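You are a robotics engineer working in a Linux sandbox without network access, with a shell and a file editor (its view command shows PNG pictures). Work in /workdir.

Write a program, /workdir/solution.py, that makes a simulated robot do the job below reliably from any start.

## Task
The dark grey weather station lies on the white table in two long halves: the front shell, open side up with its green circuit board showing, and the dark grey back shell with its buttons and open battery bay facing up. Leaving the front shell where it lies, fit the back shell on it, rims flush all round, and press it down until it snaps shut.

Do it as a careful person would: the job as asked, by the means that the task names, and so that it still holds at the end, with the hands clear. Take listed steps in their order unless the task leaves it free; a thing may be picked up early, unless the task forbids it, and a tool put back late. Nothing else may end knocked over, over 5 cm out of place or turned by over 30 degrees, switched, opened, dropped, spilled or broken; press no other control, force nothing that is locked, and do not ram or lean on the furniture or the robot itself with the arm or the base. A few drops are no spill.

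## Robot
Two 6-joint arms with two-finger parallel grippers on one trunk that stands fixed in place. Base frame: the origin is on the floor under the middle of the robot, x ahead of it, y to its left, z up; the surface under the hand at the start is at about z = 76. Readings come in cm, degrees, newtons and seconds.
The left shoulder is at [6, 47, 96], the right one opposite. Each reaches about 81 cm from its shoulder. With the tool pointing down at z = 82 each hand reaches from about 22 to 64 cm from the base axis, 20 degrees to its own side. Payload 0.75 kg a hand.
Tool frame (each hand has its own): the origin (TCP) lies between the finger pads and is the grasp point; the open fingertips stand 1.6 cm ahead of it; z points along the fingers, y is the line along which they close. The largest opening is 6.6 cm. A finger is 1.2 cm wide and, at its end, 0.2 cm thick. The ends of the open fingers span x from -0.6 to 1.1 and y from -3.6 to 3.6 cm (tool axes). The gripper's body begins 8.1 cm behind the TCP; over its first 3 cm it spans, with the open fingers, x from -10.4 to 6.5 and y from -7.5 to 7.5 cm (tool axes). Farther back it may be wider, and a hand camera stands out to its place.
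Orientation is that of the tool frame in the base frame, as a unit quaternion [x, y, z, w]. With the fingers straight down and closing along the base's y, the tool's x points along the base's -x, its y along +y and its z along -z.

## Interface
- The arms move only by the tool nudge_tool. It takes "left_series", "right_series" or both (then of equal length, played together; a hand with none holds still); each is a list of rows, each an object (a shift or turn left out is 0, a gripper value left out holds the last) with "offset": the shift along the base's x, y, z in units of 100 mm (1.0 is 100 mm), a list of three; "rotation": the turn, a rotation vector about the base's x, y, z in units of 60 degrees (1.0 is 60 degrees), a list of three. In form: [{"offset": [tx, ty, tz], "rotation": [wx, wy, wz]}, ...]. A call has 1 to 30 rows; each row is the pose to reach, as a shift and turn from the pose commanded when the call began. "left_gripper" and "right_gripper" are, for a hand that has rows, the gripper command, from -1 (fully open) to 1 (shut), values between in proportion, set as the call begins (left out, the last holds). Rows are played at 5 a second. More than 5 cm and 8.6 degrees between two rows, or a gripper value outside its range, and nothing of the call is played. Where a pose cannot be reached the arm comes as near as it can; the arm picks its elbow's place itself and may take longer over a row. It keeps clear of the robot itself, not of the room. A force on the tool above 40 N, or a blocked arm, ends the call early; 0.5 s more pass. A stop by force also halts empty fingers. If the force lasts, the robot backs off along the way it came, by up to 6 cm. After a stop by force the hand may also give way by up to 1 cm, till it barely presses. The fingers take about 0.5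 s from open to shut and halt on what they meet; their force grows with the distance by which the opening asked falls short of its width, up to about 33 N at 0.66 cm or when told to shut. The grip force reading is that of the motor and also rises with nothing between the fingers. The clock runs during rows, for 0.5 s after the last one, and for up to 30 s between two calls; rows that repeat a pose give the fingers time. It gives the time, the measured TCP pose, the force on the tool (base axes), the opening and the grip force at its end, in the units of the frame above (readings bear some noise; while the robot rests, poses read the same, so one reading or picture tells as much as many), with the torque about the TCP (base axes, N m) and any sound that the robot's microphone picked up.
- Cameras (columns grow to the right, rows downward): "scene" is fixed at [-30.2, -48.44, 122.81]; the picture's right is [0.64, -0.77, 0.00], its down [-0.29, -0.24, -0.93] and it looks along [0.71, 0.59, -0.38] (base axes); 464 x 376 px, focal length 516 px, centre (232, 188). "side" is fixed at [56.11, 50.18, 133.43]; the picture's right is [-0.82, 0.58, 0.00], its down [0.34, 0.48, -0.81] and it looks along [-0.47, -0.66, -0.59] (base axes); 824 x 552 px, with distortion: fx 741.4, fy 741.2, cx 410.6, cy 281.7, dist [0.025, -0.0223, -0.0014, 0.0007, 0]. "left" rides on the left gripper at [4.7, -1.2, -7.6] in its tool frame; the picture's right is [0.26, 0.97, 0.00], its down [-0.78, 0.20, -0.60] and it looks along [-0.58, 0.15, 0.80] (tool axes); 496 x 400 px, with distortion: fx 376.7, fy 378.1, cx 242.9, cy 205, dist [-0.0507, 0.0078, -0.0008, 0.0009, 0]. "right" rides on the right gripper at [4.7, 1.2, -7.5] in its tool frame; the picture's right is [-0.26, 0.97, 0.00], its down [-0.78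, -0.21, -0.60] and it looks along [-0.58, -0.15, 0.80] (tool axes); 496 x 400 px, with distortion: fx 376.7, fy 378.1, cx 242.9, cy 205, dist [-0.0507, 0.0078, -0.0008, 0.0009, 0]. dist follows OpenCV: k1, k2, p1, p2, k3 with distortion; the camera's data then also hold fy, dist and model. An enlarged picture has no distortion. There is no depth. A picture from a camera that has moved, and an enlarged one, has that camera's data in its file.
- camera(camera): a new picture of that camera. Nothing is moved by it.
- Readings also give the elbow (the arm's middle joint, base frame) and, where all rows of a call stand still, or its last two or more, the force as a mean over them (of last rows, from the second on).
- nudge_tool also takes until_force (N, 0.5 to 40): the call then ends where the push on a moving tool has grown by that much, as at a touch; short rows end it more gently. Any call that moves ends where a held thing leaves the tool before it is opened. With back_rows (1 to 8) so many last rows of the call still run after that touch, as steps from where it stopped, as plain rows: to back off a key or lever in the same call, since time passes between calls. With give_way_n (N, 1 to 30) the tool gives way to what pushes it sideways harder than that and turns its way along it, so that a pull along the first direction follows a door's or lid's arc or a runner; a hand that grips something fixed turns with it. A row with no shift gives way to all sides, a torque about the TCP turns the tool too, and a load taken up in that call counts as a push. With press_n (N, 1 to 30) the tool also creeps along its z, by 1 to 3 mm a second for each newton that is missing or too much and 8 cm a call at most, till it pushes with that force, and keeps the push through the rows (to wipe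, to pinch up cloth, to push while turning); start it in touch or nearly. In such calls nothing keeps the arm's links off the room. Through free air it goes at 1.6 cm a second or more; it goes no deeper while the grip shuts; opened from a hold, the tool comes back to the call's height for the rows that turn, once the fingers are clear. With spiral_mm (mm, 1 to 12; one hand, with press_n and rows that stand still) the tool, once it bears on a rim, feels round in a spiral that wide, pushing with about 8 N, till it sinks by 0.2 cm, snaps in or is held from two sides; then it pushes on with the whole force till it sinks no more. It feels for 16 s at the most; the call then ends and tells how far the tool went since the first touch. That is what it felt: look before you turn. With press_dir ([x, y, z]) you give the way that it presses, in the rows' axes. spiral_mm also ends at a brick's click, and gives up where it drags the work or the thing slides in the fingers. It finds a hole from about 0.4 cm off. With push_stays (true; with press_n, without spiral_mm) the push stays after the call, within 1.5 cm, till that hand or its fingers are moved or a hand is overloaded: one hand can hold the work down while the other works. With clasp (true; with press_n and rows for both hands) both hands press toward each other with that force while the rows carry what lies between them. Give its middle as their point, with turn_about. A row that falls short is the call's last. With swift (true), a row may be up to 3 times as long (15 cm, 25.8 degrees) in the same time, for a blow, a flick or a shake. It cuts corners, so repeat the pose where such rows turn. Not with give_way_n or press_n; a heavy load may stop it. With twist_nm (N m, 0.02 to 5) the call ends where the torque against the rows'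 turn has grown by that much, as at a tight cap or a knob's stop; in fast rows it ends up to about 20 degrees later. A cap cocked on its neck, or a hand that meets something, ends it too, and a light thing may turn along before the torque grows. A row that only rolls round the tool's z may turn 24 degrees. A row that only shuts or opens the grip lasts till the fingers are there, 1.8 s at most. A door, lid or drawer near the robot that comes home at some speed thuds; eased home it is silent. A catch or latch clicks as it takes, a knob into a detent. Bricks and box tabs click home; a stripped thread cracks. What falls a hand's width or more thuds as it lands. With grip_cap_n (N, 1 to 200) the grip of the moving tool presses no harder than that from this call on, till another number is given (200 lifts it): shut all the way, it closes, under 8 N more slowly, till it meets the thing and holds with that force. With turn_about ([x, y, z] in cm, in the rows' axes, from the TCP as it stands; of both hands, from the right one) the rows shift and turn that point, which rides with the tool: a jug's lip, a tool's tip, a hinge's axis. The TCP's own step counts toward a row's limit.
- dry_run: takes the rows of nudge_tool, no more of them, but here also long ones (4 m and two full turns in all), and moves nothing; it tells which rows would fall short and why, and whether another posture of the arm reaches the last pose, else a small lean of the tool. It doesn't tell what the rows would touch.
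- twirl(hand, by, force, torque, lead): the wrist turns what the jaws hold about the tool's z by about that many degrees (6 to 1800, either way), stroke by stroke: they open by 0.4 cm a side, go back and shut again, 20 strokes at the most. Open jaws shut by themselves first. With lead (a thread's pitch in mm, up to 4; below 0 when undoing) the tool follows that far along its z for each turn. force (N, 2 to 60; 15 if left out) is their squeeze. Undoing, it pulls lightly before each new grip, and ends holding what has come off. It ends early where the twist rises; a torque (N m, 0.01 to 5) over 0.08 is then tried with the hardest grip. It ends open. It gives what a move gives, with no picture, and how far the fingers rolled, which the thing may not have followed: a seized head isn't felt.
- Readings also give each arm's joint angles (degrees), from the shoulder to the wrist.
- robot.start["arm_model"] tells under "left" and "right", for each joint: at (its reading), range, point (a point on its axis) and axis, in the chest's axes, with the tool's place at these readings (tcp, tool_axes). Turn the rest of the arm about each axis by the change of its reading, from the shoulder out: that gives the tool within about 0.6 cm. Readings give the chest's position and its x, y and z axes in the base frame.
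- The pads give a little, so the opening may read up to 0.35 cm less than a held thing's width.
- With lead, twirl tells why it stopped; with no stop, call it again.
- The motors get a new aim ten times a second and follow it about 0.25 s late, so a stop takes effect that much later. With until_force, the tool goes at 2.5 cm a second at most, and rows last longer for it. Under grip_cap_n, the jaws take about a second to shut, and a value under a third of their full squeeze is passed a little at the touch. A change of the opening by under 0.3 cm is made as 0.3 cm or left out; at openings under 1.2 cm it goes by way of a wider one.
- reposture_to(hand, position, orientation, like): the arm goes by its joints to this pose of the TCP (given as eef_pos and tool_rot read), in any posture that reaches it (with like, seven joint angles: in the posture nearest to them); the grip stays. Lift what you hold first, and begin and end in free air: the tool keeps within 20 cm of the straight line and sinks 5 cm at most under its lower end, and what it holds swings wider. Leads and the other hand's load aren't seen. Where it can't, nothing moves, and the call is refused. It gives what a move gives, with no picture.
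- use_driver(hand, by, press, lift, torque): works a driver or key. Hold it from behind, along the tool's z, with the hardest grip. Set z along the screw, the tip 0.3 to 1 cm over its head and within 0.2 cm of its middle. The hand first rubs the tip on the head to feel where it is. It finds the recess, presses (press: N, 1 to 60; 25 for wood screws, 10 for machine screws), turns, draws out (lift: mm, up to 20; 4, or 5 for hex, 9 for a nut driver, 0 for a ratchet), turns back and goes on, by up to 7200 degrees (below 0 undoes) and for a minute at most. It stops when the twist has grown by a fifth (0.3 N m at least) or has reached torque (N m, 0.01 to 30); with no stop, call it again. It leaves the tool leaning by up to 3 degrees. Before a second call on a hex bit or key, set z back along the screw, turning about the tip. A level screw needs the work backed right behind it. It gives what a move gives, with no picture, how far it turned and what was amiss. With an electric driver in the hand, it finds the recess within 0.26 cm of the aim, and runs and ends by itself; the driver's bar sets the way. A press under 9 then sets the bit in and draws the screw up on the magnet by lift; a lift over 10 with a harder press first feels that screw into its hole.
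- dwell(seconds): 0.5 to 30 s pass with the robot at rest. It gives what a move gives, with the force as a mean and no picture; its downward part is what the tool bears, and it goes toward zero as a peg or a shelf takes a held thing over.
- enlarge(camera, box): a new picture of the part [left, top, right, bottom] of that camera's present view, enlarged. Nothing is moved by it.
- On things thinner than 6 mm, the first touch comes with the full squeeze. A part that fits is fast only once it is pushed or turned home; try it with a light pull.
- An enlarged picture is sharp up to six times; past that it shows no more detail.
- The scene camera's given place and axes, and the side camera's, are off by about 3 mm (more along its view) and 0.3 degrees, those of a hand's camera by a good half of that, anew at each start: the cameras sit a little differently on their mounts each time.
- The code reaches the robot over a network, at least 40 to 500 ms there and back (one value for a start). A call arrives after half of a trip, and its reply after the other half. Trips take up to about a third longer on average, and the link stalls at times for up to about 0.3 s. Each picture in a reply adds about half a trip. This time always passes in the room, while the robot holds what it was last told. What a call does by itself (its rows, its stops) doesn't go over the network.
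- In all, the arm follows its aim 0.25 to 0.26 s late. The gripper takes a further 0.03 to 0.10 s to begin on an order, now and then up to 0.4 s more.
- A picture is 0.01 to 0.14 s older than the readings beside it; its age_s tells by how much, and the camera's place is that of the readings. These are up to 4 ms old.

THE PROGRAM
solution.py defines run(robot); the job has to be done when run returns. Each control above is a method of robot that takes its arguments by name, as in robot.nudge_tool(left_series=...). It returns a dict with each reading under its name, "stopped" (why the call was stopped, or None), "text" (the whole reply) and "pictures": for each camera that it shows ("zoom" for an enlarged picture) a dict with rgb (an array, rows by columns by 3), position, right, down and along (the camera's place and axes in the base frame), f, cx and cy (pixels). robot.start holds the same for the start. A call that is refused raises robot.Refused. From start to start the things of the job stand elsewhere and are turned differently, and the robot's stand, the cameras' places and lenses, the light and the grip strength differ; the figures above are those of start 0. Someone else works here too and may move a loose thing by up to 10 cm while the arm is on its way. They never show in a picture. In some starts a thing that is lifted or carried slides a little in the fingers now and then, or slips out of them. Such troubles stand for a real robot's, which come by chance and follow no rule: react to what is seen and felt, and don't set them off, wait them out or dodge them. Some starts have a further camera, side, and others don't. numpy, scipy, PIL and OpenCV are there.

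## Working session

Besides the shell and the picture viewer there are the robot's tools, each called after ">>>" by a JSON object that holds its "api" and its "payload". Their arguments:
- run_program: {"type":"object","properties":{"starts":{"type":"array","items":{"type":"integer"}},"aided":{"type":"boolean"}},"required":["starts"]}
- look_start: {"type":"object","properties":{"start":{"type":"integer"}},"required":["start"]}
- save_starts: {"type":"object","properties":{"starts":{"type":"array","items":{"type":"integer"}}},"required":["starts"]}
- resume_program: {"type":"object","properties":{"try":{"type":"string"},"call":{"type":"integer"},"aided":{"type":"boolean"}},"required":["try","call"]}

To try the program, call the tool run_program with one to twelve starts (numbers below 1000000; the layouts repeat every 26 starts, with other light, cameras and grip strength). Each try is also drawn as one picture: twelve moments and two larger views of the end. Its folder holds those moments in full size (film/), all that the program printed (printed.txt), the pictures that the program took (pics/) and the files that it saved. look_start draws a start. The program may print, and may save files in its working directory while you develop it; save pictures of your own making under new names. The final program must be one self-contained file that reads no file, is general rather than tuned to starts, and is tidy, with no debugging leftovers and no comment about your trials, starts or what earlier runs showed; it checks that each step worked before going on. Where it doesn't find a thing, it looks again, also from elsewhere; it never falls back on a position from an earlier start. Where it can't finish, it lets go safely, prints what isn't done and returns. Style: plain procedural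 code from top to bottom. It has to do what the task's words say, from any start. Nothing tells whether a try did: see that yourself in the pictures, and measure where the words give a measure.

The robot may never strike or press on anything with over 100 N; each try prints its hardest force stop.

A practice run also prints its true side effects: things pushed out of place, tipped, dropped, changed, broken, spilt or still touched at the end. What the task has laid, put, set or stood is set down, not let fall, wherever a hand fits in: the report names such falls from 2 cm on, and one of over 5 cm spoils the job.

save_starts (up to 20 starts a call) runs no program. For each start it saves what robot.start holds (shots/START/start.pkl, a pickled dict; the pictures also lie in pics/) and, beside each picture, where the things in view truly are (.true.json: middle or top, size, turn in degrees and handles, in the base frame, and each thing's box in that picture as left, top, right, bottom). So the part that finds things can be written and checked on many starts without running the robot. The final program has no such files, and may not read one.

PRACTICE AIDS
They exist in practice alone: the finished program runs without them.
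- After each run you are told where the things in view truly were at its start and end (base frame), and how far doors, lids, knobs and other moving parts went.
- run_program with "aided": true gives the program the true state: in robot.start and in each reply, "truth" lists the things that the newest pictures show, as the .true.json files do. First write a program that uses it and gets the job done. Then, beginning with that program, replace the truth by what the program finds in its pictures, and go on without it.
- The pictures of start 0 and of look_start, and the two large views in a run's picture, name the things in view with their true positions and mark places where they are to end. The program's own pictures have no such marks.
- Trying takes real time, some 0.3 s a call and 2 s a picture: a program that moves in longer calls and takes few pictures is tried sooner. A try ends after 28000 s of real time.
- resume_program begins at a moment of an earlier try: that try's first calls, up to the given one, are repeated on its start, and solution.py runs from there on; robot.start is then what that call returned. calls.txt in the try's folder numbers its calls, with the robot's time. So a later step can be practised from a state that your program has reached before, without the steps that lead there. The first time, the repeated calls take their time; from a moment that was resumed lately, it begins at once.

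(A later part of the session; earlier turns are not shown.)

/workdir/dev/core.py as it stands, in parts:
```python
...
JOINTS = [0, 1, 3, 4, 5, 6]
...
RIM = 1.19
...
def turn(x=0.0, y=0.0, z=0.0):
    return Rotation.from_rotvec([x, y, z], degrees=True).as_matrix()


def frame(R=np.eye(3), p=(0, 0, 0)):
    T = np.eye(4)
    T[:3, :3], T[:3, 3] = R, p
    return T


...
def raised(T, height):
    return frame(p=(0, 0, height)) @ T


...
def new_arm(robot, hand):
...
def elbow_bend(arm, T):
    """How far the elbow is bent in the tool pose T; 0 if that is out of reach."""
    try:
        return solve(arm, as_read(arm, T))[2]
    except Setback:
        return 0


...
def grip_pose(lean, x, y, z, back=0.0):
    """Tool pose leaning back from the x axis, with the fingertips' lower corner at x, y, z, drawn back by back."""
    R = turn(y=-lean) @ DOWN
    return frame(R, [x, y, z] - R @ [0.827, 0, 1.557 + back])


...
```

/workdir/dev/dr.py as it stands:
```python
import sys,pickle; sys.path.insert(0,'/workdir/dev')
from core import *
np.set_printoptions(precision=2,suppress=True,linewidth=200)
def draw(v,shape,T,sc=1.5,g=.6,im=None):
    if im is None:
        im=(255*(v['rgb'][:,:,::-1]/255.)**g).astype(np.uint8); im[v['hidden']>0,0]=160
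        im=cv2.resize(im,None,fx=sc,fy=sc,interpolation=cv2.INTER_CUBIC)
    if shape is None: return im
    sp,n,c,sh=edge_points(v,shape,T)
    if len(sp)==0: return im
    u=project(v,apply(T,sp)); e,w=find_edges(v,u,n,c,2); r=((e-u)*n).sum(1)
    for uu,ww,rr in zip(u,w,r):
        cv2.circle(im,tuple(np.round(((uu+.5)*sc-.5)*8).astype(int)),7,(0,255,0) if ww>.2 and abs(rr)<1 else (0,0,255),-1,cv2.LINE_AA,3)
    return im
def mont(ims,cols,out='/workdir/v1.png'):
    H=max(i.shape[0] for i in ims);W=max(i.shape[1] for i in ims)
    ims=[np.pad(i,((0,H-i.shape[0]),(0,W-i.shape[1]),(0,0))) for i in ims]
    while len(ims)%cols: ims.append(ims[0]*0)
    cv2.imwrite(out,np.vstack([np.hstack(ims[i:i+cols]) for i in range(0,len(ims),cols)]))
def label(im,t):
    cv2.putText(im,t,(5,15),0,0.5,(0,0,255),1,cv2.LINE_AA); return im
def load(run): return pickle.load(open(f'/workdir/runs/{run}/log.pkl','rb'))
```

>>> {"api": "run_program", "payload": {"starts": [7,8,9,10,16]}}

```text
start 7: the program ran to its end; ended at 125 s after 61 calls; force stops 0; side effects: none; picture: runs/032_start7/film.png
truly, at the start (base frame, cm): grey station front shell middle [36.7, -16.2, 76.7], turned -82.0 degrees; grey station alarm button middle [33.2, 10.5, 77.8], slid to -0.0 (shut 0.0, open 0.1); grey station hour button middle [34.4, 10.5, 77.8], slid to -0.0 (shut 0.0, open 0.1); grey station unit button middle [35.6, 10.5, 77.8], slid to -0.0 (shut 0.0, open 0.1); grey station channel button middle [36.8, 10.5, 77.7], slid to -0.0 (shut 0.0, open 0.1); grey station back shell middle [35.0, 15.0, 77.0], turned -90.0 degrees; grey station second battery slot spring middle [34.3, 19.4, 77.0], slid to -0.0 (shut 0.0, open 0.2); grey station talk button middle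 [38.4, -27.9, 76.8], slid to -0.0 (shut 0.0, open 0.1); grey station first battery slot spring middle [35.8, 24.3, 77.0], slid to -0.0 (shut 0.0, open 0.2); plastic pry tool middle [48.8, 0.9, 76.3], turned -94.0 degrees; cross-head screwdriver middle [53.0, 14.5, 76.9], turned -70.0 degrees; circuit brush middle [48.8, -35.3, 76.9], turned 86.0 degrees; stand cord middle [56.6, -40.8, 76.5]; sensor channel switch middle [62.4, 27.4, 78.9], slid to 0.0 (shut 0.0, open 1.6); sensor send button middle [65.2, 24.1, 78.7], slid to -0.0 (shut 0.0, open 0.1); outdoor sensor middle [63.5, 28.5, 77.3], turned -82.0 degrees
truly, at the end (base frame, cm): grey station front shell middle [37.2, -15.5, 76.7], turned -82.0 degrees; grey station back shell middle [37.2, -15.5, 78.2], turned -82.0 degrees; grey station channel button middle [39.6, -19.7, 78.9], slid to -0.0 (shut 0.0, open 0.1); grey station unit button middle [38.5, -19.9, 78.9], slid to -0.0 (shut 0.0, open 0.1); grey station hour button middle [37.3, -20.1, 78.9], slid to -0.0 (shut 0.0, open 0.1); grey station second battery slot spring middle [35.8, -11.3, 78.1], slid to -0.0 (shut 0.0, open 0.2); grey station alarm button middle [36.1, -20.3, 78.9], slid to -0.0 (shut 0.0, open 0.1); grey station first battery slot spring middle [36.6, -6.2, 78.1], slid to -0.0 (shut 0.0, open 0.2); grey station talk button middle [38.9, -27.3, 76.7], slid to -0.0 (shut 0.0, open 0.1); plastic pry tool middle [48.8, 0.9, 76.3], turned -94.0 degrees; tester button middle [50.4, 43.4, 78.4], slid to -0.0 (shut 0.0, open 0.1); circuit brush middle [48.8, -35.3, 76.9], turned 86.0 degrees; cross-head screwdriver middle [53.0, 14.5, 76.9], turned -70.0 degrees; battery tester middle [52.0, 46.5, 77.1], turned -96.0 degrees; sensor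 cover middle [63.0, 32.1, 78.6], turned -82.0 degrees; battery tester slot spring middle [52.6, 52.0, 77.9], slid to -0.0 (shut 0.0, open 0.2)
truly, parts that move: grey station alarm button slides from 0 (shut) to 1 (open) mm: -0 at the start, -0 to -0 on the way, -0 at the end; grey station hour button slides from 0 (shut) to 1 (open) mm: -0 at the start, -0 to -0 on the way, -0 at the end; grey station unit button slides from 0 (shut) to 1 (open) mm: -0 at the start, -0 to -0 on the way, -0 at the end; grey station channel button slides from 0 (shut) to 1 (open) mm: -0 at the start, -0 to -0 on the way, -0 at the end; grey station second battery slot spring slides from 0 (shut) to 2 (open) mm: -0 at the start, -0 to -0 on the way, -0 at the end; grey station talk button slides from 0 (shut) to 1 (open) mm: -0 at the start, -0 to -0 on the way, -0 at the end; grey station first battery slot spring slides from 0 (shut) to 2 (open) mm: -0 at the start, -0 to -0 on the way, -0 at the end; sensor channel switch slides from 0 (shut) to 16 (open) mm: 0 at the start, 0 to 0 on the way, 0 at the end
{'front': [7, -6, 0, 0, 0, 20], 'back': [-6, 7, 0, 0, 0, -15]}
face front 0.13 1.0 [5.25, 11.82, 0.23, -1.26, 3.31, 21.53]
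face front 0.99 1.0 [-0.49, -0.05, -0.37, -1.51, 1.14, -0.12]
face back 0.06 1.0 False
face back 0.98 1.0 [-0.81, -0.49, 0.59, 1.57, 0.43, -0.75]
sunk 5.85
down 12 [-0.05, 0.02, 0.12, 0.48, 0.23, 0.26]
laid 0.98 [-0.06, 0.0, 0.06, -0.25, 0.16, 0.3]
heard right snap
press 12 [0.24, 0.28, 0.25]
The back shell has snapped shut on the front shell.

start 8: the program ran to its end; ended at 103 s after 48 calls; force stops 0; side effects: none; picture: runs/032_start8/film.png
truly, at the start (base frame, cm): grey station front shell middle [33.8, -16.5, 76.7], turned -92.0 degrees; grey station channel button middle [36.8, 10.5, 77.7], slid to -0.0 (shut 0.0, open 0.1); grey station unit button middle [35.6, 10.5, 77.8], slid to -0.0 (shut 0.0, open 0.1); grey station hour button middle [34.4, 10.5, 77.8], slid to -0.0 (shut 0.0, open 0.1); grey station alarm button middle [33.2, 10.5, 77.8], slid to -0.0 (shut 0.0, open 0.1); grey station back shell middle [35.0, 15.0, 77.0], turned -90.0 degrees; grey station second battery slot spring middle [34.3, 19.4, 77.0], slid to -0.0 (shut 0.0, open 0.2); grey station first battery slot spring middle [35.8, 24.3, 77.0], slid to -0.0 (shut 0.0, open 0.2); cross-head screwdriver middle [53.0, 14.5, 76.9], turned -70.0 degrees; plastic pry tool middle [48.8, 0.9, 76.3], turned -94.0 degrees; circuit brush middle [48.8, -35.3, 76.9], turned 86.0 degrees; sensor channel switch middle [62.4, 27.4, 78.9], slid to 0.0 (shut 0.0, open 1.6); sensor send button middle [65.2, 24.1, 78.7], slid to -0.0 (shut 0.0, open 0.1); weather station stand middle [67.8, 7.4, 78.9], turned -134.0 degrees; outdoor sensor middle [63.5, 28.5, 77.3], turned -82.0 degrees; sensor cover middle [63.0, 32.1, 78.6], turned -82.0 degrees
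truly, at the end (base frame, cm): grey station front shell middle [34.0, -16.2, 76.7], turned -92.0 degrees; grey station back shell middle [34.0, -16.2, 78.2], turned -92.0 degrees; grey station unit button middle [34.5, -20.7, 78.9], slid to -0.0 (shut 0.0, open 0.1); grey station second battery slot spring middle [33.4, -11.7, 78.1], slid to -0.0 (shut 0.0, open 0.2); grey station channel button middle [35.7, -20.7, 78.9], slid to -0.0 (shut 0.0, open 0.1); grey station hour button middle [33.3, -20.6, 78.9], slid to -0.0 (shut 0.0, open 0.1); grey station alarm button middle [32.1, -20.6, 78.9], slid to -0.0 (shut 0.0, open 0.1); grey station first battery slot spring middle [35.1, -6.8, 78.1], slid to -0.0 (shut 0.0, open 0.2); plastic pry tool middle [48.8, 0.9, 76.3], turned -94.0 degrees; circuit brush middle [48.8, -35.3, 76.9], turned 86.0 degrees; cross-head screwdriver middle [53.0, 14.5, 76.9], turned -70.0 degrees; outdoor sensor middle [63.5, 28.5, 77.3], turned -82.0 degrees; stand cord middle [56.6, -40.8, 76.5]; grey station battery cover middle [72.6, -25.9, 76.2], turned -154.0 degrees; screw tray middle [67.0, -38.5, 76.8], turned -95.0 degrees; weather station stand middle [67.8, 7.4, 78.9], turned -134.0 degrees
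truly, parts that move: grey station channel button slides from 0 (shut) to 1 (open) mm: -0 at the start, -0 to -0 on the way, -0 at the end; grey station unit button slides from 0 (shut) to 1 (open) mm: -0 at the start, -0 to -0 on the way, -0 at the end; grey station hour button slides from 0 (shut) to 1 (open) mm: -0 at the start, -0 to -0 on the way, -0 at the end; grey station alarm button slides from 0 (shut) to 1 (open) mm: -0 at the start, -0 to -0 on the way, -0 at the end; grey station second battery slot spring slides from 0 (shut) to 2 (open) mm: -0 at the start, -0 to -0 on the way, -0 at the end; grey station first battery slot spring slides from 0 (shut) to 2 (open) mm: -0 at the start, -0 to -0 on the way, -0 at the end; sensor channel switch slides from 0 (shut) to 16 (open) mm: 0 at the start, 0 to 0 on the way, 0 at the end; sensor send button slides from 0 (shut) to 1 (open) mm: -0 at the start, -0 to -0 on the way, -0 at the end
{'front': [-3, 9, 0, 0, 0, -20], 'back': [9, -3, 0, 0, 0, 20]}
face front 0.14 1.0 [-8.8, -7.74, -1.04, 3.66, -2.81, -19.68]
face front 0.98 1.0 [0.52, -0.08, 0.36, -4.69, -1.55, -0.81]
face back 0.06 1.0 False
face back 0.96 1.0 [-0.13, 0.05, 0.66, -3.41, -2.58, 5.78]
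down 5 [0.02, -0.0, 0.22, 0.24, 0.25, -0.31]
laid 0.98 [0.02, -0.03, 0.07, -0.18, 0.04, -0.21]
heard right snap
press 18 [0.01, -0.02, -0.16]
The back shell has snapped shut on the front shell.

start 9: the program ran to its end; ended at 85 s after 41 calls; force stops 0; side effects: none; picture: runs/032_start9/film.png
truly, at the start (base frame, cm): grey station front shell middle [35.6, -12.8, 76.7], turned -90.0 degrees; grey station first battery slot spring middle [35.8, 29.3, 77.0], slid to -0.0 (shut 0.0, open 0.2); cross-head screwdriver middle [53.0, 19.5, 76.9], turned -70.0 degrees; grey station second battery slot spring middle [34.3, 24.4, 77.0], slid to -0.0 (shut 0.0, open 0.2); grey station back shell middle [35.0, 20.0, 77.0], turned -90.0 degrees; grey station channel button middle [36.8, 15.5, 77.7], slid to -0.0 (shut 0.0, open 0.1); grey station unit button middle [35.6, 15.5, 77.8], slid to -0.0 (shut 0.0, open 0.1); grey station hour button middle [34.4, 15.5, 77.8], slid to -0.0 (shut 0.0, open 0.1); grey station alarm button middle [33.2, 15.5, 77.8], slid to -0.0 (shut 0.0, open 0.1); sensor channel switch middle [62.4, 32.4, 78.9], slid to 0.0 (shut 0.0, open 1.6); circuit brush middle [48.8, -30.3, 76.9], turned 86.0 degrees; plastic pry tool middle [48.8, 5.9, 76.3], turned -94.0 degrees; sensor send button middle [65.2, 29.1, 78.7], slid to -0.0 (shut 0.0, open 0.1); outdoor sensor middle [63.5, 33.5, 77.3], turned -82.0 degrees; sensor cover middle [63.0, 37.1, 78.6], turned -82.0 degrees; tester button middle [50.4, 48.4, 78.4], slid to -0.0 (shut 0.0, open 0.1)
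truly, at the end (base frame, cm): grey station front shell middle [36.2, -12.1, 76.7], turned -90.0 degrees; grey station back shell middle [36.2, -12.1, 78.2], turned -90.0 degrees; grey station second battery slot spring middle [35.4, -7.7, 78.1], slid to -0.0 (shut 0.0, open 0.2); grey station unit button middle [36.8, -16.6, 78.9], slid to -0.0 (shut 0.0, open 0.1); grey station channel button middle [38.0, -16.6, 78.9], slid to -0.0 (shut 0.0, open 0.1); grey station hour button middle [35.6, -16.6, 78.9], slid to -0.0 (shut 0.0, open 0.1); grey station alarm button middle [34.4, -16.6, 78.9], slid to -0.0 (shut 0.0, open 0.1); grey station first battery slot spring middle [36.9, -2.7, 78.1], slid to -0.0 (shut 0.0, open 0.2); plastic pry tool middle [48.8, 5.9, 76.3], turned -94.0 degrees; cross-head screwdriver middle [53.0, 19.5, 76.9], turned -70.0 degrees; circuit brush middle [48.8, -30.3, 76.9], turned 86.0 degrees; sensor cover middle [63.0, 37.1, 78.6], turned -82.0 degrees; battery tester middle [52.0, 51.5, 77.1], turned -96.0 degrees; outdoor sensor middle [63.5, 33.5, 77.3], turned -82.0 degrees; stand cord middle [56.6, -35.8, 76.5]; grey station battery cover middle [72.6, -20.9, 76.2], turned -154.0 degrees
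truly, parts that move: grey station first battery slot spring slides from 0 (shut) to 2 (open) mm: -0 at the start, -0 to -0 on the way, -0 at the end; grey station second battery slot spring slides from 0 (shut) to 2 (open) mm: -0 at the start, -0 to -0 on the way, -0 at the end; grey station channel button slides from 0 (shut) to 1 (open) mm: -0 at the start, -0 to -0 on the way, -0 at the end; grey station unit button slides from 0 (shut) to 1 (open) mm: -0 at the start, -0 to -0 on the way, -0 at the end; grey station hour button slides from 0 (shut) to 1 (open) mm: -0 at the start, -0 to -0 on the way, -0 at the end; grey station alarm button slides from 0 (shut) to 1 (open) mm: -0 at the start, -0 to -0 on the way, -0 at the end; sensor channel switch slides from 0 (shut) to 16 (open) mm: 0 at the start, 0 to 0 on the way, 0 at the end; sensor send button slides from 0 (shut) to 1 (open) mm: -0 at the start, -0 to -0 on the way, -0 at the end
{'blind': 1}
down 3 [-0.05, 0.08, 0.14, 0.25, -0.09, -0.1]
laid 0.97 [-0.06, 0.06, 0.08, -0.49, 0.03, -0.05]
heard right snap
press 18 [0.3, 0.51, 0.3]
The back shell has snapped shut on the front shell.

start 10: the program ran to its end; ended at 90 s after 41 calls; force stops 0; side effects: none; picture: runs/032_start10/film.png
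truly, at the start (base frame, cm): grey station front shell middle [35.8, -16.9, 76.7], turned -94.0 degrees; grey station channel button middle [36.8, 10.5, 77.7], slid to -0.0 (shut 0.0, open 0.1); grey station unit button middle [35.6, 10.5, 77.8], slid to -0.0 (shut 0.0, open 0.1); grey station back shell middle [35.0, 15.0, 77.0], turned -90.0 degrees; grey station hour button middle [34.4, 10.5, 77.8], slid to -0.0 (shut 0.0, open 0.1); grey station alarm button middle [33.2, 10.5, 77.8], slid to -0.0 (shut 0.0, open 0.1); grey station first battery slot spring middle [35.8, 24.3, 77.0], slid to -0.0 (shut 0.0, open 0.2); cross-head screwdriver middle [53.0, 14.5, 76.9], turned -70.0 degrees; plastic pry tool middle [48.8, 0.9, 76.3], turned -94.0 degrees; grey station talk button middle [34.9, -28.7, 76.8], slid to -0.0 (shut 0.0, open 0.1); sensor channel switch middle [62.4, 27.4, 78.9], slid to 0.0 (shut 0.0, open 1.6); sensor send button middle [65.2, 24.1, 78.7], slid to -0.0 (shut 0.0, open 0.1); circuit brush middle [48.8, -35.3, 76.9], turned 86.0 degrees; outdoor sensor middle [63.5, 28.5, 77.3], turned -82.0 degrees; sensor cover middle [63.0, 32.1, 78.6], turned -82.0 degrees; weather station stand middle [67.8, 7.4, 78.9], turned -134.0 degrees
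truly, at the end (base frame, cm): grey station front shell middle [35.9, -16.7, 76.7], turned -94.0 degrees; grey station back shell middle [35.9, -16.7, 78.2], turned -94.0 degrees; grey station unit button middle [36.2, -21.3, 78.9], slid to -0.0 (shut 0.0, open 0.1); grey station channel button middle [37.4, -21.4, 78.9], slid to -0.0 (shut 0.0, open 0.1); grey station hour button middle [35.0, -21.2, 78.9], slid to -0.0 (shut 0.0, open 0.1); grey station alarm button middle [33.8, -21.1, 78.9], slid to -0.0 (shut 0.0, open 0.1); grey station second battery slot spring middle [35.4, -12.3, 78.1], slid to -0.0 (shut 0.0, open 0.2); grey station first battery slot spring middle [37.3, -7.5, 78.1], slid to -0.0 (shut 0.0, open 0.2); grey station talk button middle [35.0, -28.6, 76.7], slid to -0.0 (shut 0.0, open 0.1); tester button middle [50.4, 43.4, 78.4], slid to -0.0 (shut 0.0, open 0.1); circuit brush middle [48.8, -35.3, 76.9], turned 86.0 degrees; plastic pry tool middle [48.8, 0.9, 76.3], turned -94.0 degrees; cross-head screwdriver middle [53.0, 14.5, 76.9], turned -70.0 degrees; battery tester middle [52.0, 46.5, 77.1], turned -96.0 degrees; sensor cover middle [63.0, 32.1, 78.6], turned -82.0 degrees; outdoor sensor middle [63.5, 28.5, 77.3], turned -82.0 degrees
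truly, parts that move: grey station channel button slides from 0 (shut) to 1 (open) mm: -0 at the start, -0 to -0 on the way, -0 at the end; grey station unit button slides from 0 (shut) to 1 (open) mm: -0 at the start, -0 to -0 on the way, -0 at the end; grey station hour button slides from 0 (shut) to 1 (open) mm: -0 at the start, -0 to -0 on the way, -0 at the end; grey station alarm button slides from 0 (shut) to 1 (open) mm: -0 at the start, -0 to -0 on the way, -0 at the end; grey station first battery slot spring slides from 0 (shut) to 2 (open) mm: -0 at the start, -0 to -0 on the way, -0 at the end; grey station talk button slides from 0 (shut) to 1 (open) mm: -0 at the start, -0 to -0 on the way, -0 at the end; sensor channel switch slides from 0 (shut) to 16 (open) mm: 0 at the start, 0 to 0 on the way, 0 at the end; sensor send button slides from 0 (shut) to 1 (open) mm: -0 at the start, -0 to -0 on the way, -0 at the end
{'front': [9, 3, 0, 0, 0, 0], 'back': [0, -10, 0, 0, 0, 0]}
face front 0.31 1.0 [-3.58, 8.68, -0.32, -4.88, 2.32, -0.06]
face front 0.98 1.0 [0.15, -0.25, -0.12, -0.7, -0.11, 0.08]
face back 0.32 1.0 False
face back 0.99 1.0 [-0.26, -0.61, -0.27, 0.25, 3.71, -2.44]
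down 2 [-0.06, 0.05, 0.21, -0.12, 0.03, 0.1]
laid 0.98 [-0.04, 0.04, 0.09, -0.42, 0.1, 0.09]
heard right snap
press 12 [-0.26, -0.01, -0.0]
The back shell has snapped shut on the front shell.

start 16: the program ran to its end; ended at 190 s after 87 calls; force stops 4, the hardest at 40 N; side effects: none; picture: runs/032_start16/film.png
truly, at the start (base frame, cm): grey station front shell middle [39.6, -16.4, 76.7], turned -98.0 degrees; grey station talk button middle [38.0, -28.1, 76.8], slid to -0.0 (shut 0.0, open 0.1); grey station alarm button middle [38.2, 10.5, 77.8], slid to -0.0 (shut 0.0, open 0.1); grey station hour button middle [39.4, 10.5, 77.8], slid to -0.0 (shut 0.0, open 0.1); grey station back shell middle [40.0, 15.0, 77.0], turned -90.0 degrees; grey station second battery slot spring middle [39.3, 19.4, 77.0], slid to -0.0 (shut 0.0, open 0.2); grey station unit button middle [40.6, 10.5, 77.8], slid to -0.0 (shut 0.0, open 0.1); grey station channel button middle [41.8, 10.5, 77.7], slid to -0.0 (shut 0.0, open 0.1); grey station first battery slot spring middle [40.8, 24.3, 77.0], slid to -0.0 (shut 0.0, open 0.2); circuit brush middle [53.8, -35.3, 76.9], turned 86.0 degrees; plastic pry tool middle [53.8, 0.9, 76.3], turned -94.0 degrees; cross-head screwdriver middle [58.0, 14.5, 76.9], turned -70.0 degrees; stand cord middle [61.6, -40.8, 76.5]; sensor channel switch middle [67.4, 27.4, 78.9], slid to 0.0 (shut 0.0, open 1.6)
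truly, at the end (base frame, cm): grey station front shell middle [39.0, -15.5, 76.7], turned -97.0 degrees; grey station first battery slot spring middle [41.6, -7.1, 78.3], slid to -0.0 (shut 0.0, open 0.2); grey station second battery slot spring middle [39.5, -11.8, 78.2], slid to -0.0 (shut 0.0, open 0.2); grey station back shell middle [39.6, -16.3, 78.3], turned -98.0 degrees; grey station unit button middle [39.6, -20.8, 79.0], slid to -0.0 (shut 0.0, open 0.1); grey station channel button middle [40.8, -21.0, 79.0], slid to -0.0 (shut 0.0, open 0.1); grey station hour button middle [38.4, -20.7, 79.0], slid to -0.0 (shut 0.0, open 0.1); grey station alarm button middle [37.2, -20.5, 79.0], slid to -0.0 (shut 0.0, open 0.1); plastic pry tool middle [53.8, 0.9, 76.3], turned -94.0 degrees; circuit brush middle [53.8, -35.3, 76.9], turned 86.0 degrees; stand cord middle [61.6, -40.8, 76.5]; cross-head screwdriver middle [58.0, 14.5, 76.9], turned -70.0 degrees; weather station stand middle [72.8, 7.4, 78.9], turned -134.0 degrees; screw tray middle [72.0, -38.5, 76.8], turned -95.0 degrees; grey station battery cover middle [77.6, -25.9, 76.2], turned -154.0 degrees; battery charger middle [68.5, -55.0, 77.3], turned -86.0 degrees
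truly, parts that move: grey station talk button slides from 0 (shut) to 1 (open) mm: -0 at the start, -0 to -0 on the way, -0 at the end; grey station alarm button slides from 0 (shut) to 1 (open) mm: -0 at the start, -0 to -0 on the way, -0 at the end; grey station hour button slides from 0 (shut) to 1 (open) mm: -0 at the start, -0 to -0 on the way, -0 at the end; grey station second battery slot spring slides from 0 (shut) to 2 (open) mm: -0 at the start, -0 to -0 on the way, -0 at the end; grey station unit button slides from 0 (shut) to 1 (open) mm: -0 at the start, -0 to -0 on the way, -0 at the end; grey station channel button slides from 0 (shut) to 1 (open) mm: -0 at the start, -0 to -0 on the way, -0 at the end; grey station first battery slot spring slides from 0 (shut) to 2 (open) mm: -0 at the start, -0 to -0 on the way, -0 at the end; sensor channel switch slides from 0 (shut) to 16 (open) mm: 0 at the start, 0 to 0 on the way, 0 at the end
{'blind': 1}
grip 2 38
down 4 [-0.05, -0.03, 0.21, 0.13, 0.07, 0.05]
Setback: stopped in row 3 (left hand): the force on the tool passed its limit at 40 N (the readings are from after the stop); the commanded pose is now the measured one
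Setback: stopped in row 3 (left hand): the force on the tool passed its limit at 40 N (the readings are from after the stop); the commanded pose is now the measured one
face front 0.42 1.0 False
Setback: stopped in row 18 (left hand): the force on the tool passed its limit at 40 N (the readings are from after the stop) (hand on the other arm); the commanded pose is now the measured one
Setback: stopped in row 5 (left hand): the force on the tool passed its limit at 40 N (the readings are from after the stop) (hand on the other arm); the commanded pose is now the measured one
face front 0.42 1.0 False
Setback: a pose is out of the right arm's reach
Setback: a pose is out of the left arm's reach
face front 0.43 1.0 False
Setback: a pose is out of the right arm's reach
Setback: a pose is out of the left arm's reach
face front 0.42 1.0 False
Setback: a pose is out of the right arm's reach
Setback: a pose is out of the left arm's reach
face front 0.43 1.0 False
Setback: a pose is out of the right arm's reach
Setback: a pose is out of the left arm's reach
face front 0.42 1.0 False
Setback: a pose is out of the right arm's reach
Setback: a pose is out of the left arm's reach
face front 0.45 1.0 False
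Setback: a pose is out of the right arm's reach
Setback: a pose is out of the left arm's reach
Not done: the back shell has not snapped shut on the front shell.
```

```bash
cd /workdir/dev; python - <<'E'
from dr import *
L=load('032_start16')
n=0
for a,k in L:
    if a[0]=='_play':
        r=a[4]; h=a[1]
        print(n,h,len(a[2]),'open',a[3],'t',r['t'],'aim',a[2][-1][:3,3],'pos',r[h+'_eef_pos'],'F',r[h+'_force'],'w',r[h+'_grip_width'],'J',np.array(r[h+'_joint angles'])[JOINTS], 'STOP' if r['stopped'] else ''); n+=1
    elif not a[0].startswith('_'): print('   ',a[0])
E
```

```text
0 right 5 open 6.6 t 1.6 aim [ 38.08 -18.   102.65] pos [37.96, -18.06, 102.86] F [-16.1, -12.0, -7.4] w 6.6 J [ 38.   22.9  65.5   9.3 103.6  39.5] 
1 right 18 open 6.6 t 7.0 aim [ 37.72 -31.97  96.33] pos [37.71, -31.88, 96.0] F [14.0, 6.7, 1.4] w 6.6 J [ 24.8   2.5 106.5   1.2  72.5 -57.7] 
2 left 5 open 6.6 t 8.7 aim [ 38.08  18.   102.65] pos [37.93, 18.07, 102.84] F [-18.1, 13.1, -9.2] w 6.6 J [ 37.9  23.   65.5   9.6 103.7  39.3] 
3 left 20 open 6.6 t 16.0 aim [41.11 30.93 88.01] pos [40.99, 30.88, 88.72] F [2.0, -1.6, 6.0] w 6.6 J [ 17.   11.9 110.6  18.2  56.2 -85.5] 
    grip
4 left 14 open None t 19.6 aim [37.48 21.42 82.19] pos [37.54, 21.53, 82.97] F [5.1, -0.6, 6.1] w 6.6 J [ 28.5  18.3 117.5  36.5  38.1 -91.6] 
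5 left 5 open 3.4 t 22.1 aim [37.61 21.12 79.79] pos [37.76, 21.29, 80.6] F [4.5, -1.2, 5.5] w 3.41 J [ 28.8  21.8 118.   40.4  34.  -96.5] 
6 left 5 open None t 25.3 aim [37.47 21.12 77.59] pos [37.53, 21.21, 78.35] F [3.0, -0.9, 5.8] w 3.41 J [ 29.3  25.  118.4  43.   31.1 -99.7] 
7 left 5 open 0 t 28.7 aim [37.47 21.12 77.59] pos [37.45, 21.21, 78.3] F [2.2, -1.3, 5.0] w 1.64 J [  29.3   25.1  118.5   43.4   31.  -100.2] 
8 left 7 open None t 30.6 aim [37.65 20.78 81.46] pos [36.81, 21.39, 80.23] F [-0.6, 0.7, -11.4] w 1.64 J [ 29.4  21.9 118.4  38.9  35.1 -94.8] 
9 left 11 open None t 33.4 aim [40.4   8.67 81.17] pos [40.08, 9.17, 81.13] F [-13.4, 10.9, 2.6] w 1.64 J [ 38.4  34.   95.7  40.9  40.5 -89.3] 
10 left 7 open None t 41.3 aim [39.36  1.42 81.31] pos [39.19, 1.98, 81.16] F [-14.4, 14.4, 2.4] w 1.64 J [ 45.5  40.8  82.3  35.3  43.1 -79.2] 
11 left 15 open None t 45.2 aim [ 37.26 -10.64  81.37] pos [37.12, -10.09, 80.92] F [-3.0, 6.7, 2.7] w 1.64 J [ 55.9  58.9  46.2  22.1  55.3 -55.3] 
12 left 14 open None t 48.7 aim [ 38.21 -10.72  80.89] pos [37.92, -10.5, 80.87] F [5.3, -7.7, 4.8] w 1.64 J [ 56.2  62.6  38.3  18.2  60.  -52.6] 
13 left 14 open None t 52.3 aim [ 38.15 -10.5   80.33] pos [37.78, -10.19, 79.87] F [-17.7, 25.4, 0.9] w 1.64 J [ 56.   63.5  38.1  18.8  60.6 -52.3] 
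14 left 14 open None t 55.9 aim [ 38.18 -10.51  80.5 ] pos [37.9, -10.33, 80.52] F [-1.3, -0.2, 3.7] w 1.64 J [ 55.9  63.5  37.1  19.   61.4 -52. ] 
15 left 14 open None t 59.5 aim [ 38.16 -10.48  80.42] pos [37.9, -10.27, 80.35] F [5.5, -8.0, 4.2] w 1.64 J [ 56.   63.   38.4  18.7  60.3 -52.2] 
16 left 14 open None t 63.1 aim [ 38.16 -10.52  80.41] pos [37.79, -10.21, 80.11] F [-15.2, 22.2, 2.2] w 1.64 J [ 56.1  63.1  38.6  18.7  60.2 -52.3] 
17 left 11 open None t 66.9 aim [ 38.16 -10.52  80.09] pos [37.83, -10.14, 79.82] F [-9.7, 14.3, 3.6] w 1.64 J [ 56.   63.4  38.4  18.6  60.4 -52.3] 
    down
18 left 5 open 3.4 t 69.2 aim [ 38.16 -10.52  80.09] pos [37.88, -10.16, 79.79] F [-6.9, 10.7, 3.2] w 3.44 J [ 56.   63.5  38.3  18.6  60.2 -52.3] 
19 left 7 open None t 71.2 aim [ 38.38 -10.84  85.84] pos [37.9, -10.15, 82.59] F [8.9, -12.9, -6.7] w 3.44 J [ 56.   62.5  34.7  17.7  65.4 -50.1] 
20 left 19 open 6.6 t 72.2 aim [37.89 29.99 95.09] pos [37.99, -10.19, 83.44] F [-18.8, 27.9, 0.1] w 6.6 J [ 55.9  60.6  37.1  18.3  63.6 -51. ] STOP
21 left 7 open None t 74.2 aim [ 38.7  -10.54  90.33] pos [38.51, -10.49, 87.16] F [-3.6, 3.8, -8.7] w 6.6 J [ 55.9  60.5  30.4  16.5  69.4 -48.2] 
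22 left 19 open 6.6 t 75.3 aim [38.49 29.99 95.1 ] pos [38.55, -10.47, 88.17] F [-20.7, 29.7, -2.4] w 6.6 J [ 55.8  58.   33.5  17.   67.3 -48.9] STOP
23 right 5 open 6.6 t 76.8 aim [ 37.54 -31.76  96.09] pos [37.54, -31.76, 95.8] F [12.8, 4.5, 2.4] w 6.6 J [ 25.8   1.6 108.   -0.1  70.5 -56.7] 
24 right 5 open 6.6 t 78.4 aim [ 37.54 -31.8   96.03] pos [37.51, -31.76, 95.79] F [11.0, 4.0, 0.6] w 6.6 J [ 25.9   1.6 108.1  -0.1  70.5 -56.7] 
    face
25 right 18 open 6.6 t 84.8 aim [ 37.98 -17.91 102.68] pos [38.49, -19.04, 102.62] F [9.5, 7.1, 5.8] w 6.6 J [ 37.6  21.9  67.2   6.9 102.2  40.3] STOP
26 left 7 open None t 86.2 aim [ 39.12 -10.61  92.84] pos [40.86, -9.25, 89.06] F [15.9, -20.6, 3.4] w 6.6 J [ 54.   58.9  29.8  14.9  70.  -46.7] STOP
27 right 18 open 6.6 t 90.4 aim [ 37.48 -31.87  96.35] pos [37.58, -32.12, 96.51] F [12.8, 7.3, 1.2] w 6.6 J [ 25.3   0.7 107.7  -0.1  71.3 -57.1] 
28 right 5 open 6.6 t 92.0 aim [ 37.44 -31.86  95.36] pos [37.41, -31.94, 96.1] F [3.1, 0.6, 6.0] w 6.6 J [ 25.9   0.9 108.2  -0.5  70.8 -56.9] 
    face
29 right 18 open 6.6 t 98.2 aim [ 37.94 -17.84 102.6 ] pos [38.19, -18.55, 102.88] F [-16.5, -18.9, -7.5] w 6.51 J [ 38.2  21.8  66.8   7.3 102.4  40.6] 
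30 right 8 open 6.6 t 101.5 aim [ 38.04 -31.84 103.12] pos [38.23, -31.62, 102.73] F [15.6, 8.1, 5.0] w 6.6 J [22.7  7.9 87.3  5.2 97.1 23. ] 
31 right 18 open 6.6 t 106.9 aim [ 37.36 -31.63  96.39] pos [37.34, -31.58, 96.17] F [13.3, 7.2, 1.0] w 6.6 J [ 25.8   1.7 107.1   0.8  72.2 -57.1] 
32 right 5 open 6.6 t 108.5 aim [ 37.45 -31.71  96.29] pos [37.4, -31.7, 96.09] F [13.8, 6.1, 1.9] w 6.6 J [ 26.1   1.2 107.9  -0.3  70.9 -57.3] 
    face
33 right 18 open 6.6 t 114.6 aim [ 37.95 -17.8  102.61] pos [38.17, -18.58, 102.94] F [-16.3, -17.6, -6.5] w 6.51 J [ 38.   22.1  66.5   7.6 102.9  40.2] 
34 right 8 open 6.6 t 118.0 aim [ 38.05 -31.89 103.09] pos [38.19, -31.74, 102.72] F [16.6, 6.9, 3.6] w 6.6 J [22.7  7.9 87.4  4.9 97.2 23. ] 
35 right 18 open 6.6 t 123.3 aim [ 37.38 -31.6   96.39] pos [37.34, -31.52, 96.18] F [11.7, 7.2, 1.6] w 6.6 J [ 25.8   1.9 106.9   0.8  72.4 -56.8] 
36 right 5 open 6.6 t 124.9 aim [ 37.44 -31.67  96.29] pos [37.43, -31.74, 96.05] F [13.2, 5.1, 1.7] w 6.6 J [ 26.    1.3 107.9  -0.2  70.9 -57. ] 
    face
37 right 18 open 6.6 t 131.0 aim [ 37.94 -17.72 102.62] pos [38.25, -18.58, 102.9] F [-15.7, -20.7, -7.7] w 6.48 J [ 38.1  22.3  66.1   7.3 103.1  40.3] 
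38 right 8 open 6.6 t 134.3 aim [ 37.99 -31.9  103.08] pos [38.2, -31.68, 102.69] F [15.6, 6.6, 4.9] w 6.6 J [22.6  7.8 87.5  5.1 96.9 23.2] 
39 right 18 open 6.6 t 139.7 aim [ 37.26 -31.6   96.41] pos [37.22, -31.53, 96.13] F [14.2, 7.8, 2.1] w 6.6 J [ 25.8   1.4 107.5   1.1  71.7 -57.2] 
40 right 5 open 6.6 t 141.2 aim [ 37.38 -31.65  96.34] pos [37.44, -31.68, 96.08] F [13.6, 5.6, 2.0] w 6.6 J [ 26.1   1.4 107.7  -0.3  71.1 -57.2] 
    face
41 right 18 open 6.6 t 147.7 aim [ 37.93 -17.74 102.65] pos [38.19, -18.56, 102.98] F [-16.4, -19.8, -7.5] w 6.48 J [ 38.1  22.4  65.8   7.4 103.5  40.1] 
42 right 8 open 6.6 t 151.0 aim [ 37.94 -31.94 103.12] pos [38.09, -31.76, 102.76] F [16.2, 6.9, 4.6] w 6.6 J [22.6  7.5 87.8  5.1 97.  23.4] 
43 right 18 open 6.6 t 156.3 aim [ 37.33 -31.61  96.4 ] pos [37.29, -31.55, 96.16] F [12.7, 7.5, 0.7] w 6.6 J [ 25.8   1.7 107.    1.   72.3 -57.1] 
44 right 5 open 6.6 t 157.9 aim [ 37.43 -31.68  96.32] pos [37.41, -31.69, 96.07] F [13.7, 6.3, 2.0] w 6.6 J [ 26.1   1.2 107.9  -0.2  70.9 -57.2] 
    face
45 right 18 open 6.6 t 163.9 aim [ 37.98 -17.71 102.59] pos [38.3, -18.61, 102.85] F [-17.8, -20.3, -6.2] w 6.48 J [ 38.   22.5  65.9   7.3 103.2  40.2] 
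46 right 8 open 6.6 t 167.3 aim [ 37.93 -31.93 103.16] pos [38.09, -31.75, 102.78] F [14.5, 7.4, 4.6] w 6.6 J [22.6  7.6 87.6  5.  97.  23. ] 
47 right 18 open 6.6 t 172.8 aim [ 37.3  -31.59  96.41] pos [37.3, -31.54, 96.19] F [13.7, 7.6, 1.6] w 6.6 J [ 25.9   1.7 107.    0.8  72.2 -56.7] 
48 right 5 open 6.6 t 174.3 aim [ 37.37 -31.65  96.3 ] pos [37.46, -31.67, 96.08] F [13.2, 6.3, 1.9] w 6.6 J [ 26.1   1.3 107.8  -0.3  70.9 -57.2] 
    face
49 right 18 open 6.6 t 180.8 aim [ 37.94 -17.65 102.6 ] pos [38.24, -18.57, 102.9] F [-17.9, -20.3, -8.1] w 6.48 J [ 38.   22.3  66.1   7.5 103.1  40.2] 
50 right 8 open 6.6 t 184.3 aim [ 37.95 -31.97 103.1 ] pos [38.12, -31.8, 102.78] F [15.3, 7.7, 4.0] w 6.6 J [22.5  7.7 87.6  5.1 97.2 23.2] 
51 right 18 open 6.6 t 189.6 aim [ 37.3  -31.54  96.36] pos [37.27, -31.54, 96.1] F [13.5, 7.1, 1.3] w 6.6 J [ 25.9   1.6 107.4   0.7  71.8 -56.8] 
```

View /workdir/runs/032_start16/film.png

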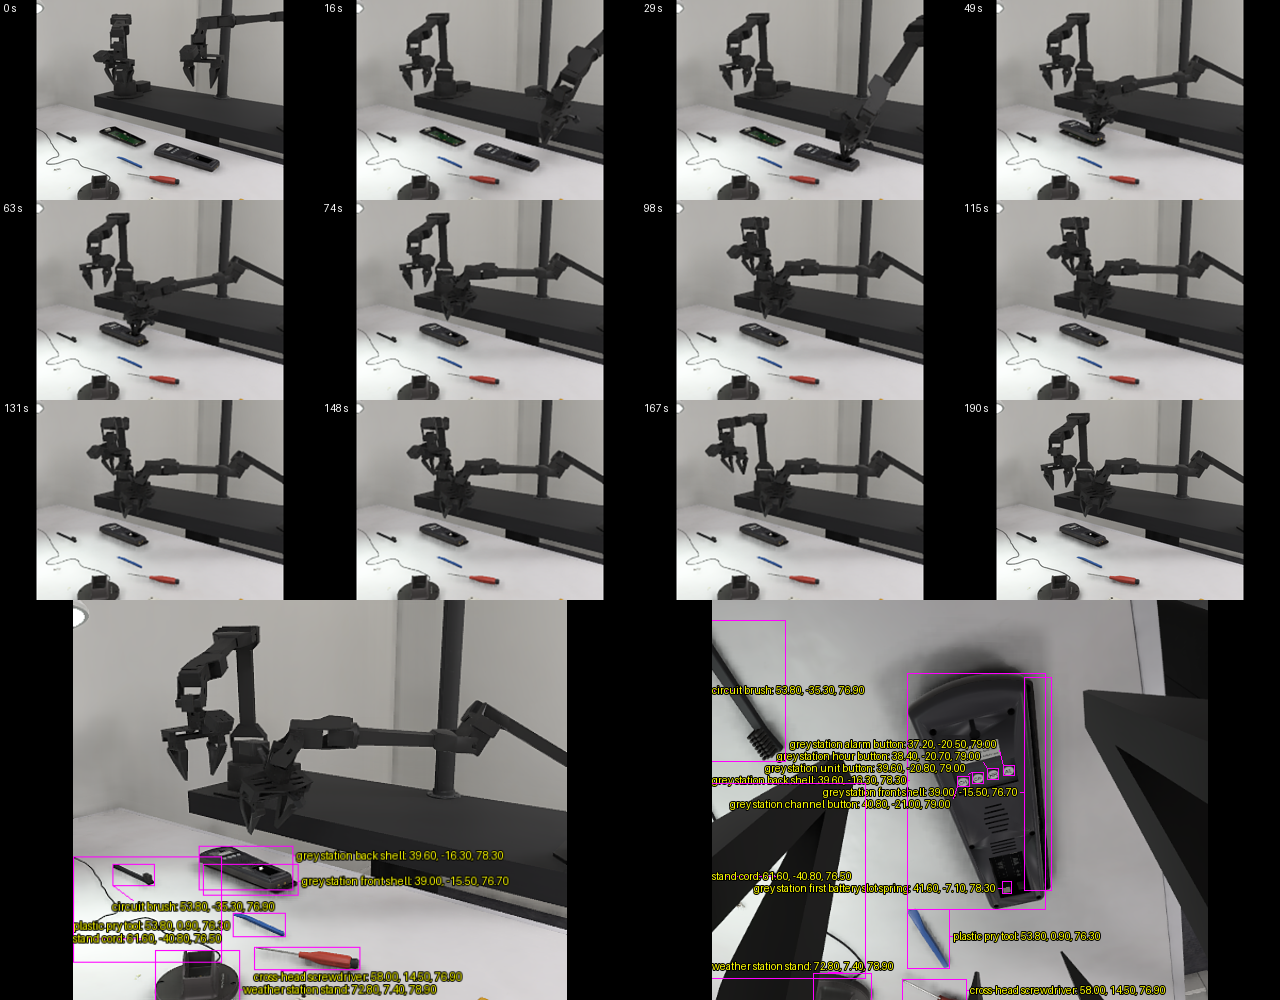

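```bash
cd /workdir/dev; python - <<'E'
from dr import *
import glob,os,json,core
for d in sorted(glob.glob('/workdir/runs/0[23][0-9]_start*')):
    if int(os.path.basename(d)[:3])<25 or not os.path.exists(d+'/log.pkl'): continue
    L=pickle.load(open(d+'/log.pkl','rb'))
    g=[a[1:] for a,k in L if a[0] in('grip','_grip')]
    P=[(a[4]['left_joint angles'][3],np.linalg.norm(a[4]['left_force'])) for a,k in L if a[0]=='_play' and a[1]=='left']
    P=np.array(P)
    cyc=sum(a[0]=='_cycle' for a,k in L)
    print(os.path.basename(d),[x[0] for x in g],'min bend',P[:,0].min(),'maxF %.0f at %.0f'%(P[:,1].max(),P[P[:,1].argmax(),0]),'F*sin %.1f'%(P[:,1]*np.sin(np.radians(P[:,0])))[P[:,0]<80].max(),'cycles',cyc,'snap' if any(a[0]=='heard' for a,k in L) else '-')
E
python - <<'E'
import sys; sys.path.insert(0,'/workdir/dev')
from dr import *
import glob,json
class R: pass
for s in range(26):
    r=R(); r.start=pickle.load(open(f'/workdir/shots/{s}/start.pkl','rb')); left=new_arm(r,'left')
    tr={}
    for f in glob.glob(f'/workdir/shots/{s}/pics/*.true.json'):
        for t in json.load(open(f))['things']:
            if 'shell' in t['name']: tr[t['name'][13:18].strip()]=frame(turn(z=t['yaw']),[*t['centre'][:2],76])
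    left['joints']=np.array([28,18,117,36,38,-91.])
    out=[]
    for side in (1,-1):
        out.append([int(elbow_bend(left,raised(tr['front'],RIM)@grip_pose(lean,-6.3,2.38*side,.55))) for lean in (25,32,38,43,48)])
    out.append([int(elbow_bend(left,tr['back']@grip_pose(lean,-6.3,2.38*side,.55))) for side in (1,-1) for lean in (25,38,48)])
    print(s,tr['front'][:2,3],out)
E
```

```text
025_start11 [6] min bend 36.8 maxF 34 at 38 F*sin 21.7 cycles 5 snap
025_start14 [0, 1] min bend 34.4 maxF 34 at 39 F*sin 23.2 cycles 16 snap
025_start21 [2] min bend 48.1 maxF 29 at 51 F*sin 22.4 cycles 5 snap
025_start3 [0, 0] min bend 49.5 maxF 26 at 52 F*sin 20.8 cycles 5 snap
026_start1 [2, 1, 0, 0, 0, 0] min bend 35.9 maxF 30 at 38 F*sin 21.5 cycles 71 snap
026_start10 [1] min bend 49.2 maxF 28 at 52 F*sin 22.0 cycles 9 snap
026_start13 [0, 0] min bend 60.3 maxF 22 at 64 F*sin 20.5 cycles 8 snap
026_start2 [1] min bend 46.2 maxF 29 at 50 F*sin 21.7 cycles 10 snap
026_start7 [0, 0] min bend 46.9 maxF 30 at 47 F*sin 22.2 cycles 7 snap
026_start8 [0, 0] min bend 44.7 maxF 34 at 45 F*sin 24.4 cycles 19 snap
029_start1 [2, 2, 2, 2, 1] min bend 36.8 maxF 32 at 37 F*sin 21.5 cycles 34 -
029_start13 [0, 0, 0, 0, 0] min bend 59.7 maxF 23 at 62 F*sin 20.9 cycles 21 -
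029_start7 [0, 0, 0, 0, 0] min bend 46.2 maxF 30 at 50 F*sin 23.2 cycles 34 -
029_start8 [0, 0, 0, 0, 0] min bend 42.2 maxF 35 at 44 F*sin 25.5 cycles 3 -
030_start1 [2] min bend 44.0 maxF 27 at 52 F*sin 21.1 cycles 9 snap
030_start15 [0] min bend 54.4 maxF 27 at 59 F*sin 23.6 cycles 5 snap
030_start17 [1] min bend 52.9 maxF 29 at 58 F*sin 24.4 cycles 7 snap
030_start18 [0] min bend 62.2 maxF 22 at 66 F*sin 20.2 cycles 8 snap
030_start19 [0] min bend 48.5 maxF 26 at 56 F*sin 22.0 cycles 5 snap
030_start22 [0] min bend 54.8 maxF 27 at 60 F*sin 23.4 cycles 3 snap
030_start23 [0] min bend 51.7 maxF 25 at 59 F*sin 21.0 cycles 3 snap
030_start3 [0] min bend 47.6 maxF 29 at 48 F*sin 21.4 cycles 5 snap
031_start0 [0, 0] min bend 62.1 maxF 23 at 64 F*sin 21.0 cycles 7 snap
031_start2 [1, 0] min bend 23.2 maxF 34 at 28 F*sin 20.0 cycles 8 snap
031_start4 [0, 0] min bend 57.1 maxF 26 at 62 F*sin 23.3 cycles 5 snap
031_start5 [0, 0] min bend 29.8 maxF 37 at 39 F*sin 24.2 cycles 9 snap
031_start6 [0, 0, 0] min bend 42.3 maxF 29 at 43 F*sin 21.7 cycles 8 snap
032_start10 [0] min bend 31.8 maxF 35 at 36 F*sin 21.7 cycles 3 snap
032_start16 [2] min bend 29.8 maxF 36 at 34 F*sin 22.0 cycles 5 -
032_start7 [0] min bend 56.6 maxF 27 at 57 F*sin 22.2 cycles 13 snap
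032_start8 [0] min bend 46.4 maxF 31 at 56 F*sin 25.2 cycles 6 snap
032_start9 [0] min bend 59.9 maxF 23 at 65 F*sin 20.4 cycles 4 snap
0 [ 33.2 -14.9] [[55, 64, 70, 74, 78], [66, 74, 80, 84, 87], [118, 122, 124, 127, 132, 134]]
1 [ 40.4 -14. ] [[0, 32, 42, 48, 52], [47, 56, 62, 66, 69], [112, 115, 115, 123, 125, 126]]
2 [ 35.7 -19.2] [[0, 40, 51, 57, 62], [42, 55, 62, 68, 72], [118, 122, 124, 127, 132, 134]]
3 [ 36.7 -15.4] [[42, 54, 61, 66, 69], [57, 66, 72, 76, 80], [118, 122, 124, 127, 132, 134]]
4 [ 33.5 -14.3] [[59, 68, 74, 78, 81], [69, 77, 82, 86, 90], [118, 122, 124, 127, 132, 134]]
5 [ 34.6 -16.5] [[34, 47, 54, 59, 63], [54, 63, 69, 73, 76], [118, 122, 124, 127, 132, 134]]
6 [ 36.6 -14.9] [[45, 56, 63, 67, 71], [60, 68, 74, 78, 82], [118, 122, 124, 127, 132, 134]]
7 [ 36.7 -16.2] [[48, 59, 66, 71, 75], [57, 67, 74, 78, 82], [118, 122, 124, 127, 132, 134]]
8 [ 33.8 -16.5] [[46, 57, 63, 68, 72], [59, 68, 74, 78, 82], [118, 122, 124, 128, 132, 134]]
9 [ 35.6 -12.8] [[59, 67, 73, 77, 80], [70, 77, 82, 86, 89], [123, 126, 127, 133, 136, 137]]
10 [ 35.8 -16.9] [[32, 46, 54, 59, 64], [52, 61, 68, 72, 76], [118, 122, 124, 127, 132, 134]]
11 [ 41.1 -19. ] [[0, 0, 0, 0, 0], [0, 0, 35, 43, 48], [101, 106, 109, 111, 117, 119]]
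12 [ 34.8 -13.2] [[60, 69, 74, 78, 82], [70, 78, 83, 87, 90], [123, 126, 127, 133, 136, 137]]
13 [ 36.6 -13.1] [[58, 67, 73, 77, 81], [68, 76, 82, 86, 89], [118, 122, 124, 127, 132, 134]]
14 [ 43.  -10.9] [[39, 50, 57, 62, 65], [58, 66, 71, 75, 78], [103, 104, 104, 115, 116, 116]]
15 [ 36.9 -14.8] [[55, 65, 72, 76, 80], [63, 72, 78, 83, 86], [118, 122, 124, 127, 132, 134]]
16 [ 39.6 -16.4] [[0, 0, 35, 42, 47], [38, 50, 57, 61, 65], [107, 111, 113, 118, 122, 124]]
17 [ 36.7 -14.6] [[43, 54, 60, 65, 69], [59, 67, 73, 77, 80], [118, 122, 124, 128, 132, 134]]
18 [ 33.2 -13.3] [[60, 68, 73, 77, 80], [71, 78, 83, 87, 90], [118, 122, 124, 127, 132, 134]]
19 [ 35.4 -15.5] [[52, 62, 69, 74, 78], [62, 71, 77, 82, 85], [118, 122, 124, 127, 132, 134]]
20 [ 36.7 -14.2] [[55, 65, 71, 76, 79], [65, 73, 79, 83, 87], [118, 122, 124, 127, 132, 134]]
21 [ 37.  -18.3] [[0, 0, 33, 41, 47], [35, 48, 55, 60, 64], [112, 117, 120, 121, 126, 129]]
22 [ 35.4 -14.7] [[56, 66, 72, 77, 81], [65, 74, 80, 84, 88], [123, 126, 127, 133, 136, 137]]
23 [ 33.7 -14.8] [[54, 63, 69, 73, 77], [66, 74, 79, 83, 86], [118, 122, 124, 127, 132, 134]]
24 [ 41.9 -11.4] [[51, 61, 68, 72, 76], [63, 71, 77, 81, 85], [112, 115, 115, 123, 125, 126]]
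25 [ 38.1 -15.1] [[41, 53, 60, 65, 69], [56, 65, 71, 76, 79], [112, 115, 115, 123, 125, 126]]
```

```bash
cd /workdir/dev; cat seq.py; python - <<'E'
from dr import *
L=load('032_start16')
for a,k in L:
    if a[0] in('_cycle',): print(a[0],a[1],a[2])
    if a[0] in('leg','_leg'): print(a[0],a[1:])
E
```

```text
from dr import *
# seq.py run frontidx scale idx... : whole front region with the front outline overlaid
F=[a for a,k in load(sys.argv[1]) if a[0]=='_fit']; f=F[int(sys.argv[2])]; sc=float(sys.argv[3]); ims=[]
for i in map(int,sys.argv[4:]):
    v=dict(F[i][1]); v['hidden']=v['hidden']*0; im=draw(v,None,None,sc)
    u=(project(v,apply(f[3],FRONT[0][1]))+.5)*sc-.5
    h=cv2.convexHull(u.astype(np.float32))[:,0]
    for a,b in zip(h,np.roll(h,1,0)):
        for t in np.arange(0,1,14/max(np.linalg.norm(a-b),14)): cv2.circle(im,tuple(np.round((a*(1-t)+b*t)*8).astype(int)),8,(0,0,255),-1,cv2.LINE_AA,3)
    lo=np.maximum(u.min(0)-20,0).astype(int); hi=(u.max(0)+20).astype(int)
    ims.append(label(im[lo[1]:hi[1],lo[0]:hi[0]].copy(),f'{i}'))
mont(ims,len(ims))
_leg (-19, array([-0.28, -0.19, -0.08, -1.15, -0.13,  3.06]), 'front', np.float64(0.989247311827957), np.float64(0.9393939393939394), array([-0.02, -0.01,  0.01,  0.23,  0.03,  0.01]))
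_leg (-12, array([ 0.03, -0.38, -0.22, -0.36,  0.04,  0.12]), 'front', np.float64(0.9797979797979798), np.float64(0.668918918918919), array([ 0.  , -0.01, -0.01, -0.34,  0.02, -0.02]))
_cycle 0 [ 0.26  0.1  -0.    1.09 -0.42 -0.52]
_cycle 1 [-0.04 -0.09 -0.39  0.08  0.04 -0.14]
_cycle 2 [ 0.09  0.06  0.25 -0.52 -0.27  0.08]
_cycle 3 [-0.02  0.05  0.09  0.08 -0.13  0.1 ]
_cycle 4 [-0.05 -0.03 -0.18  0.05 -0.02  0.05]
```

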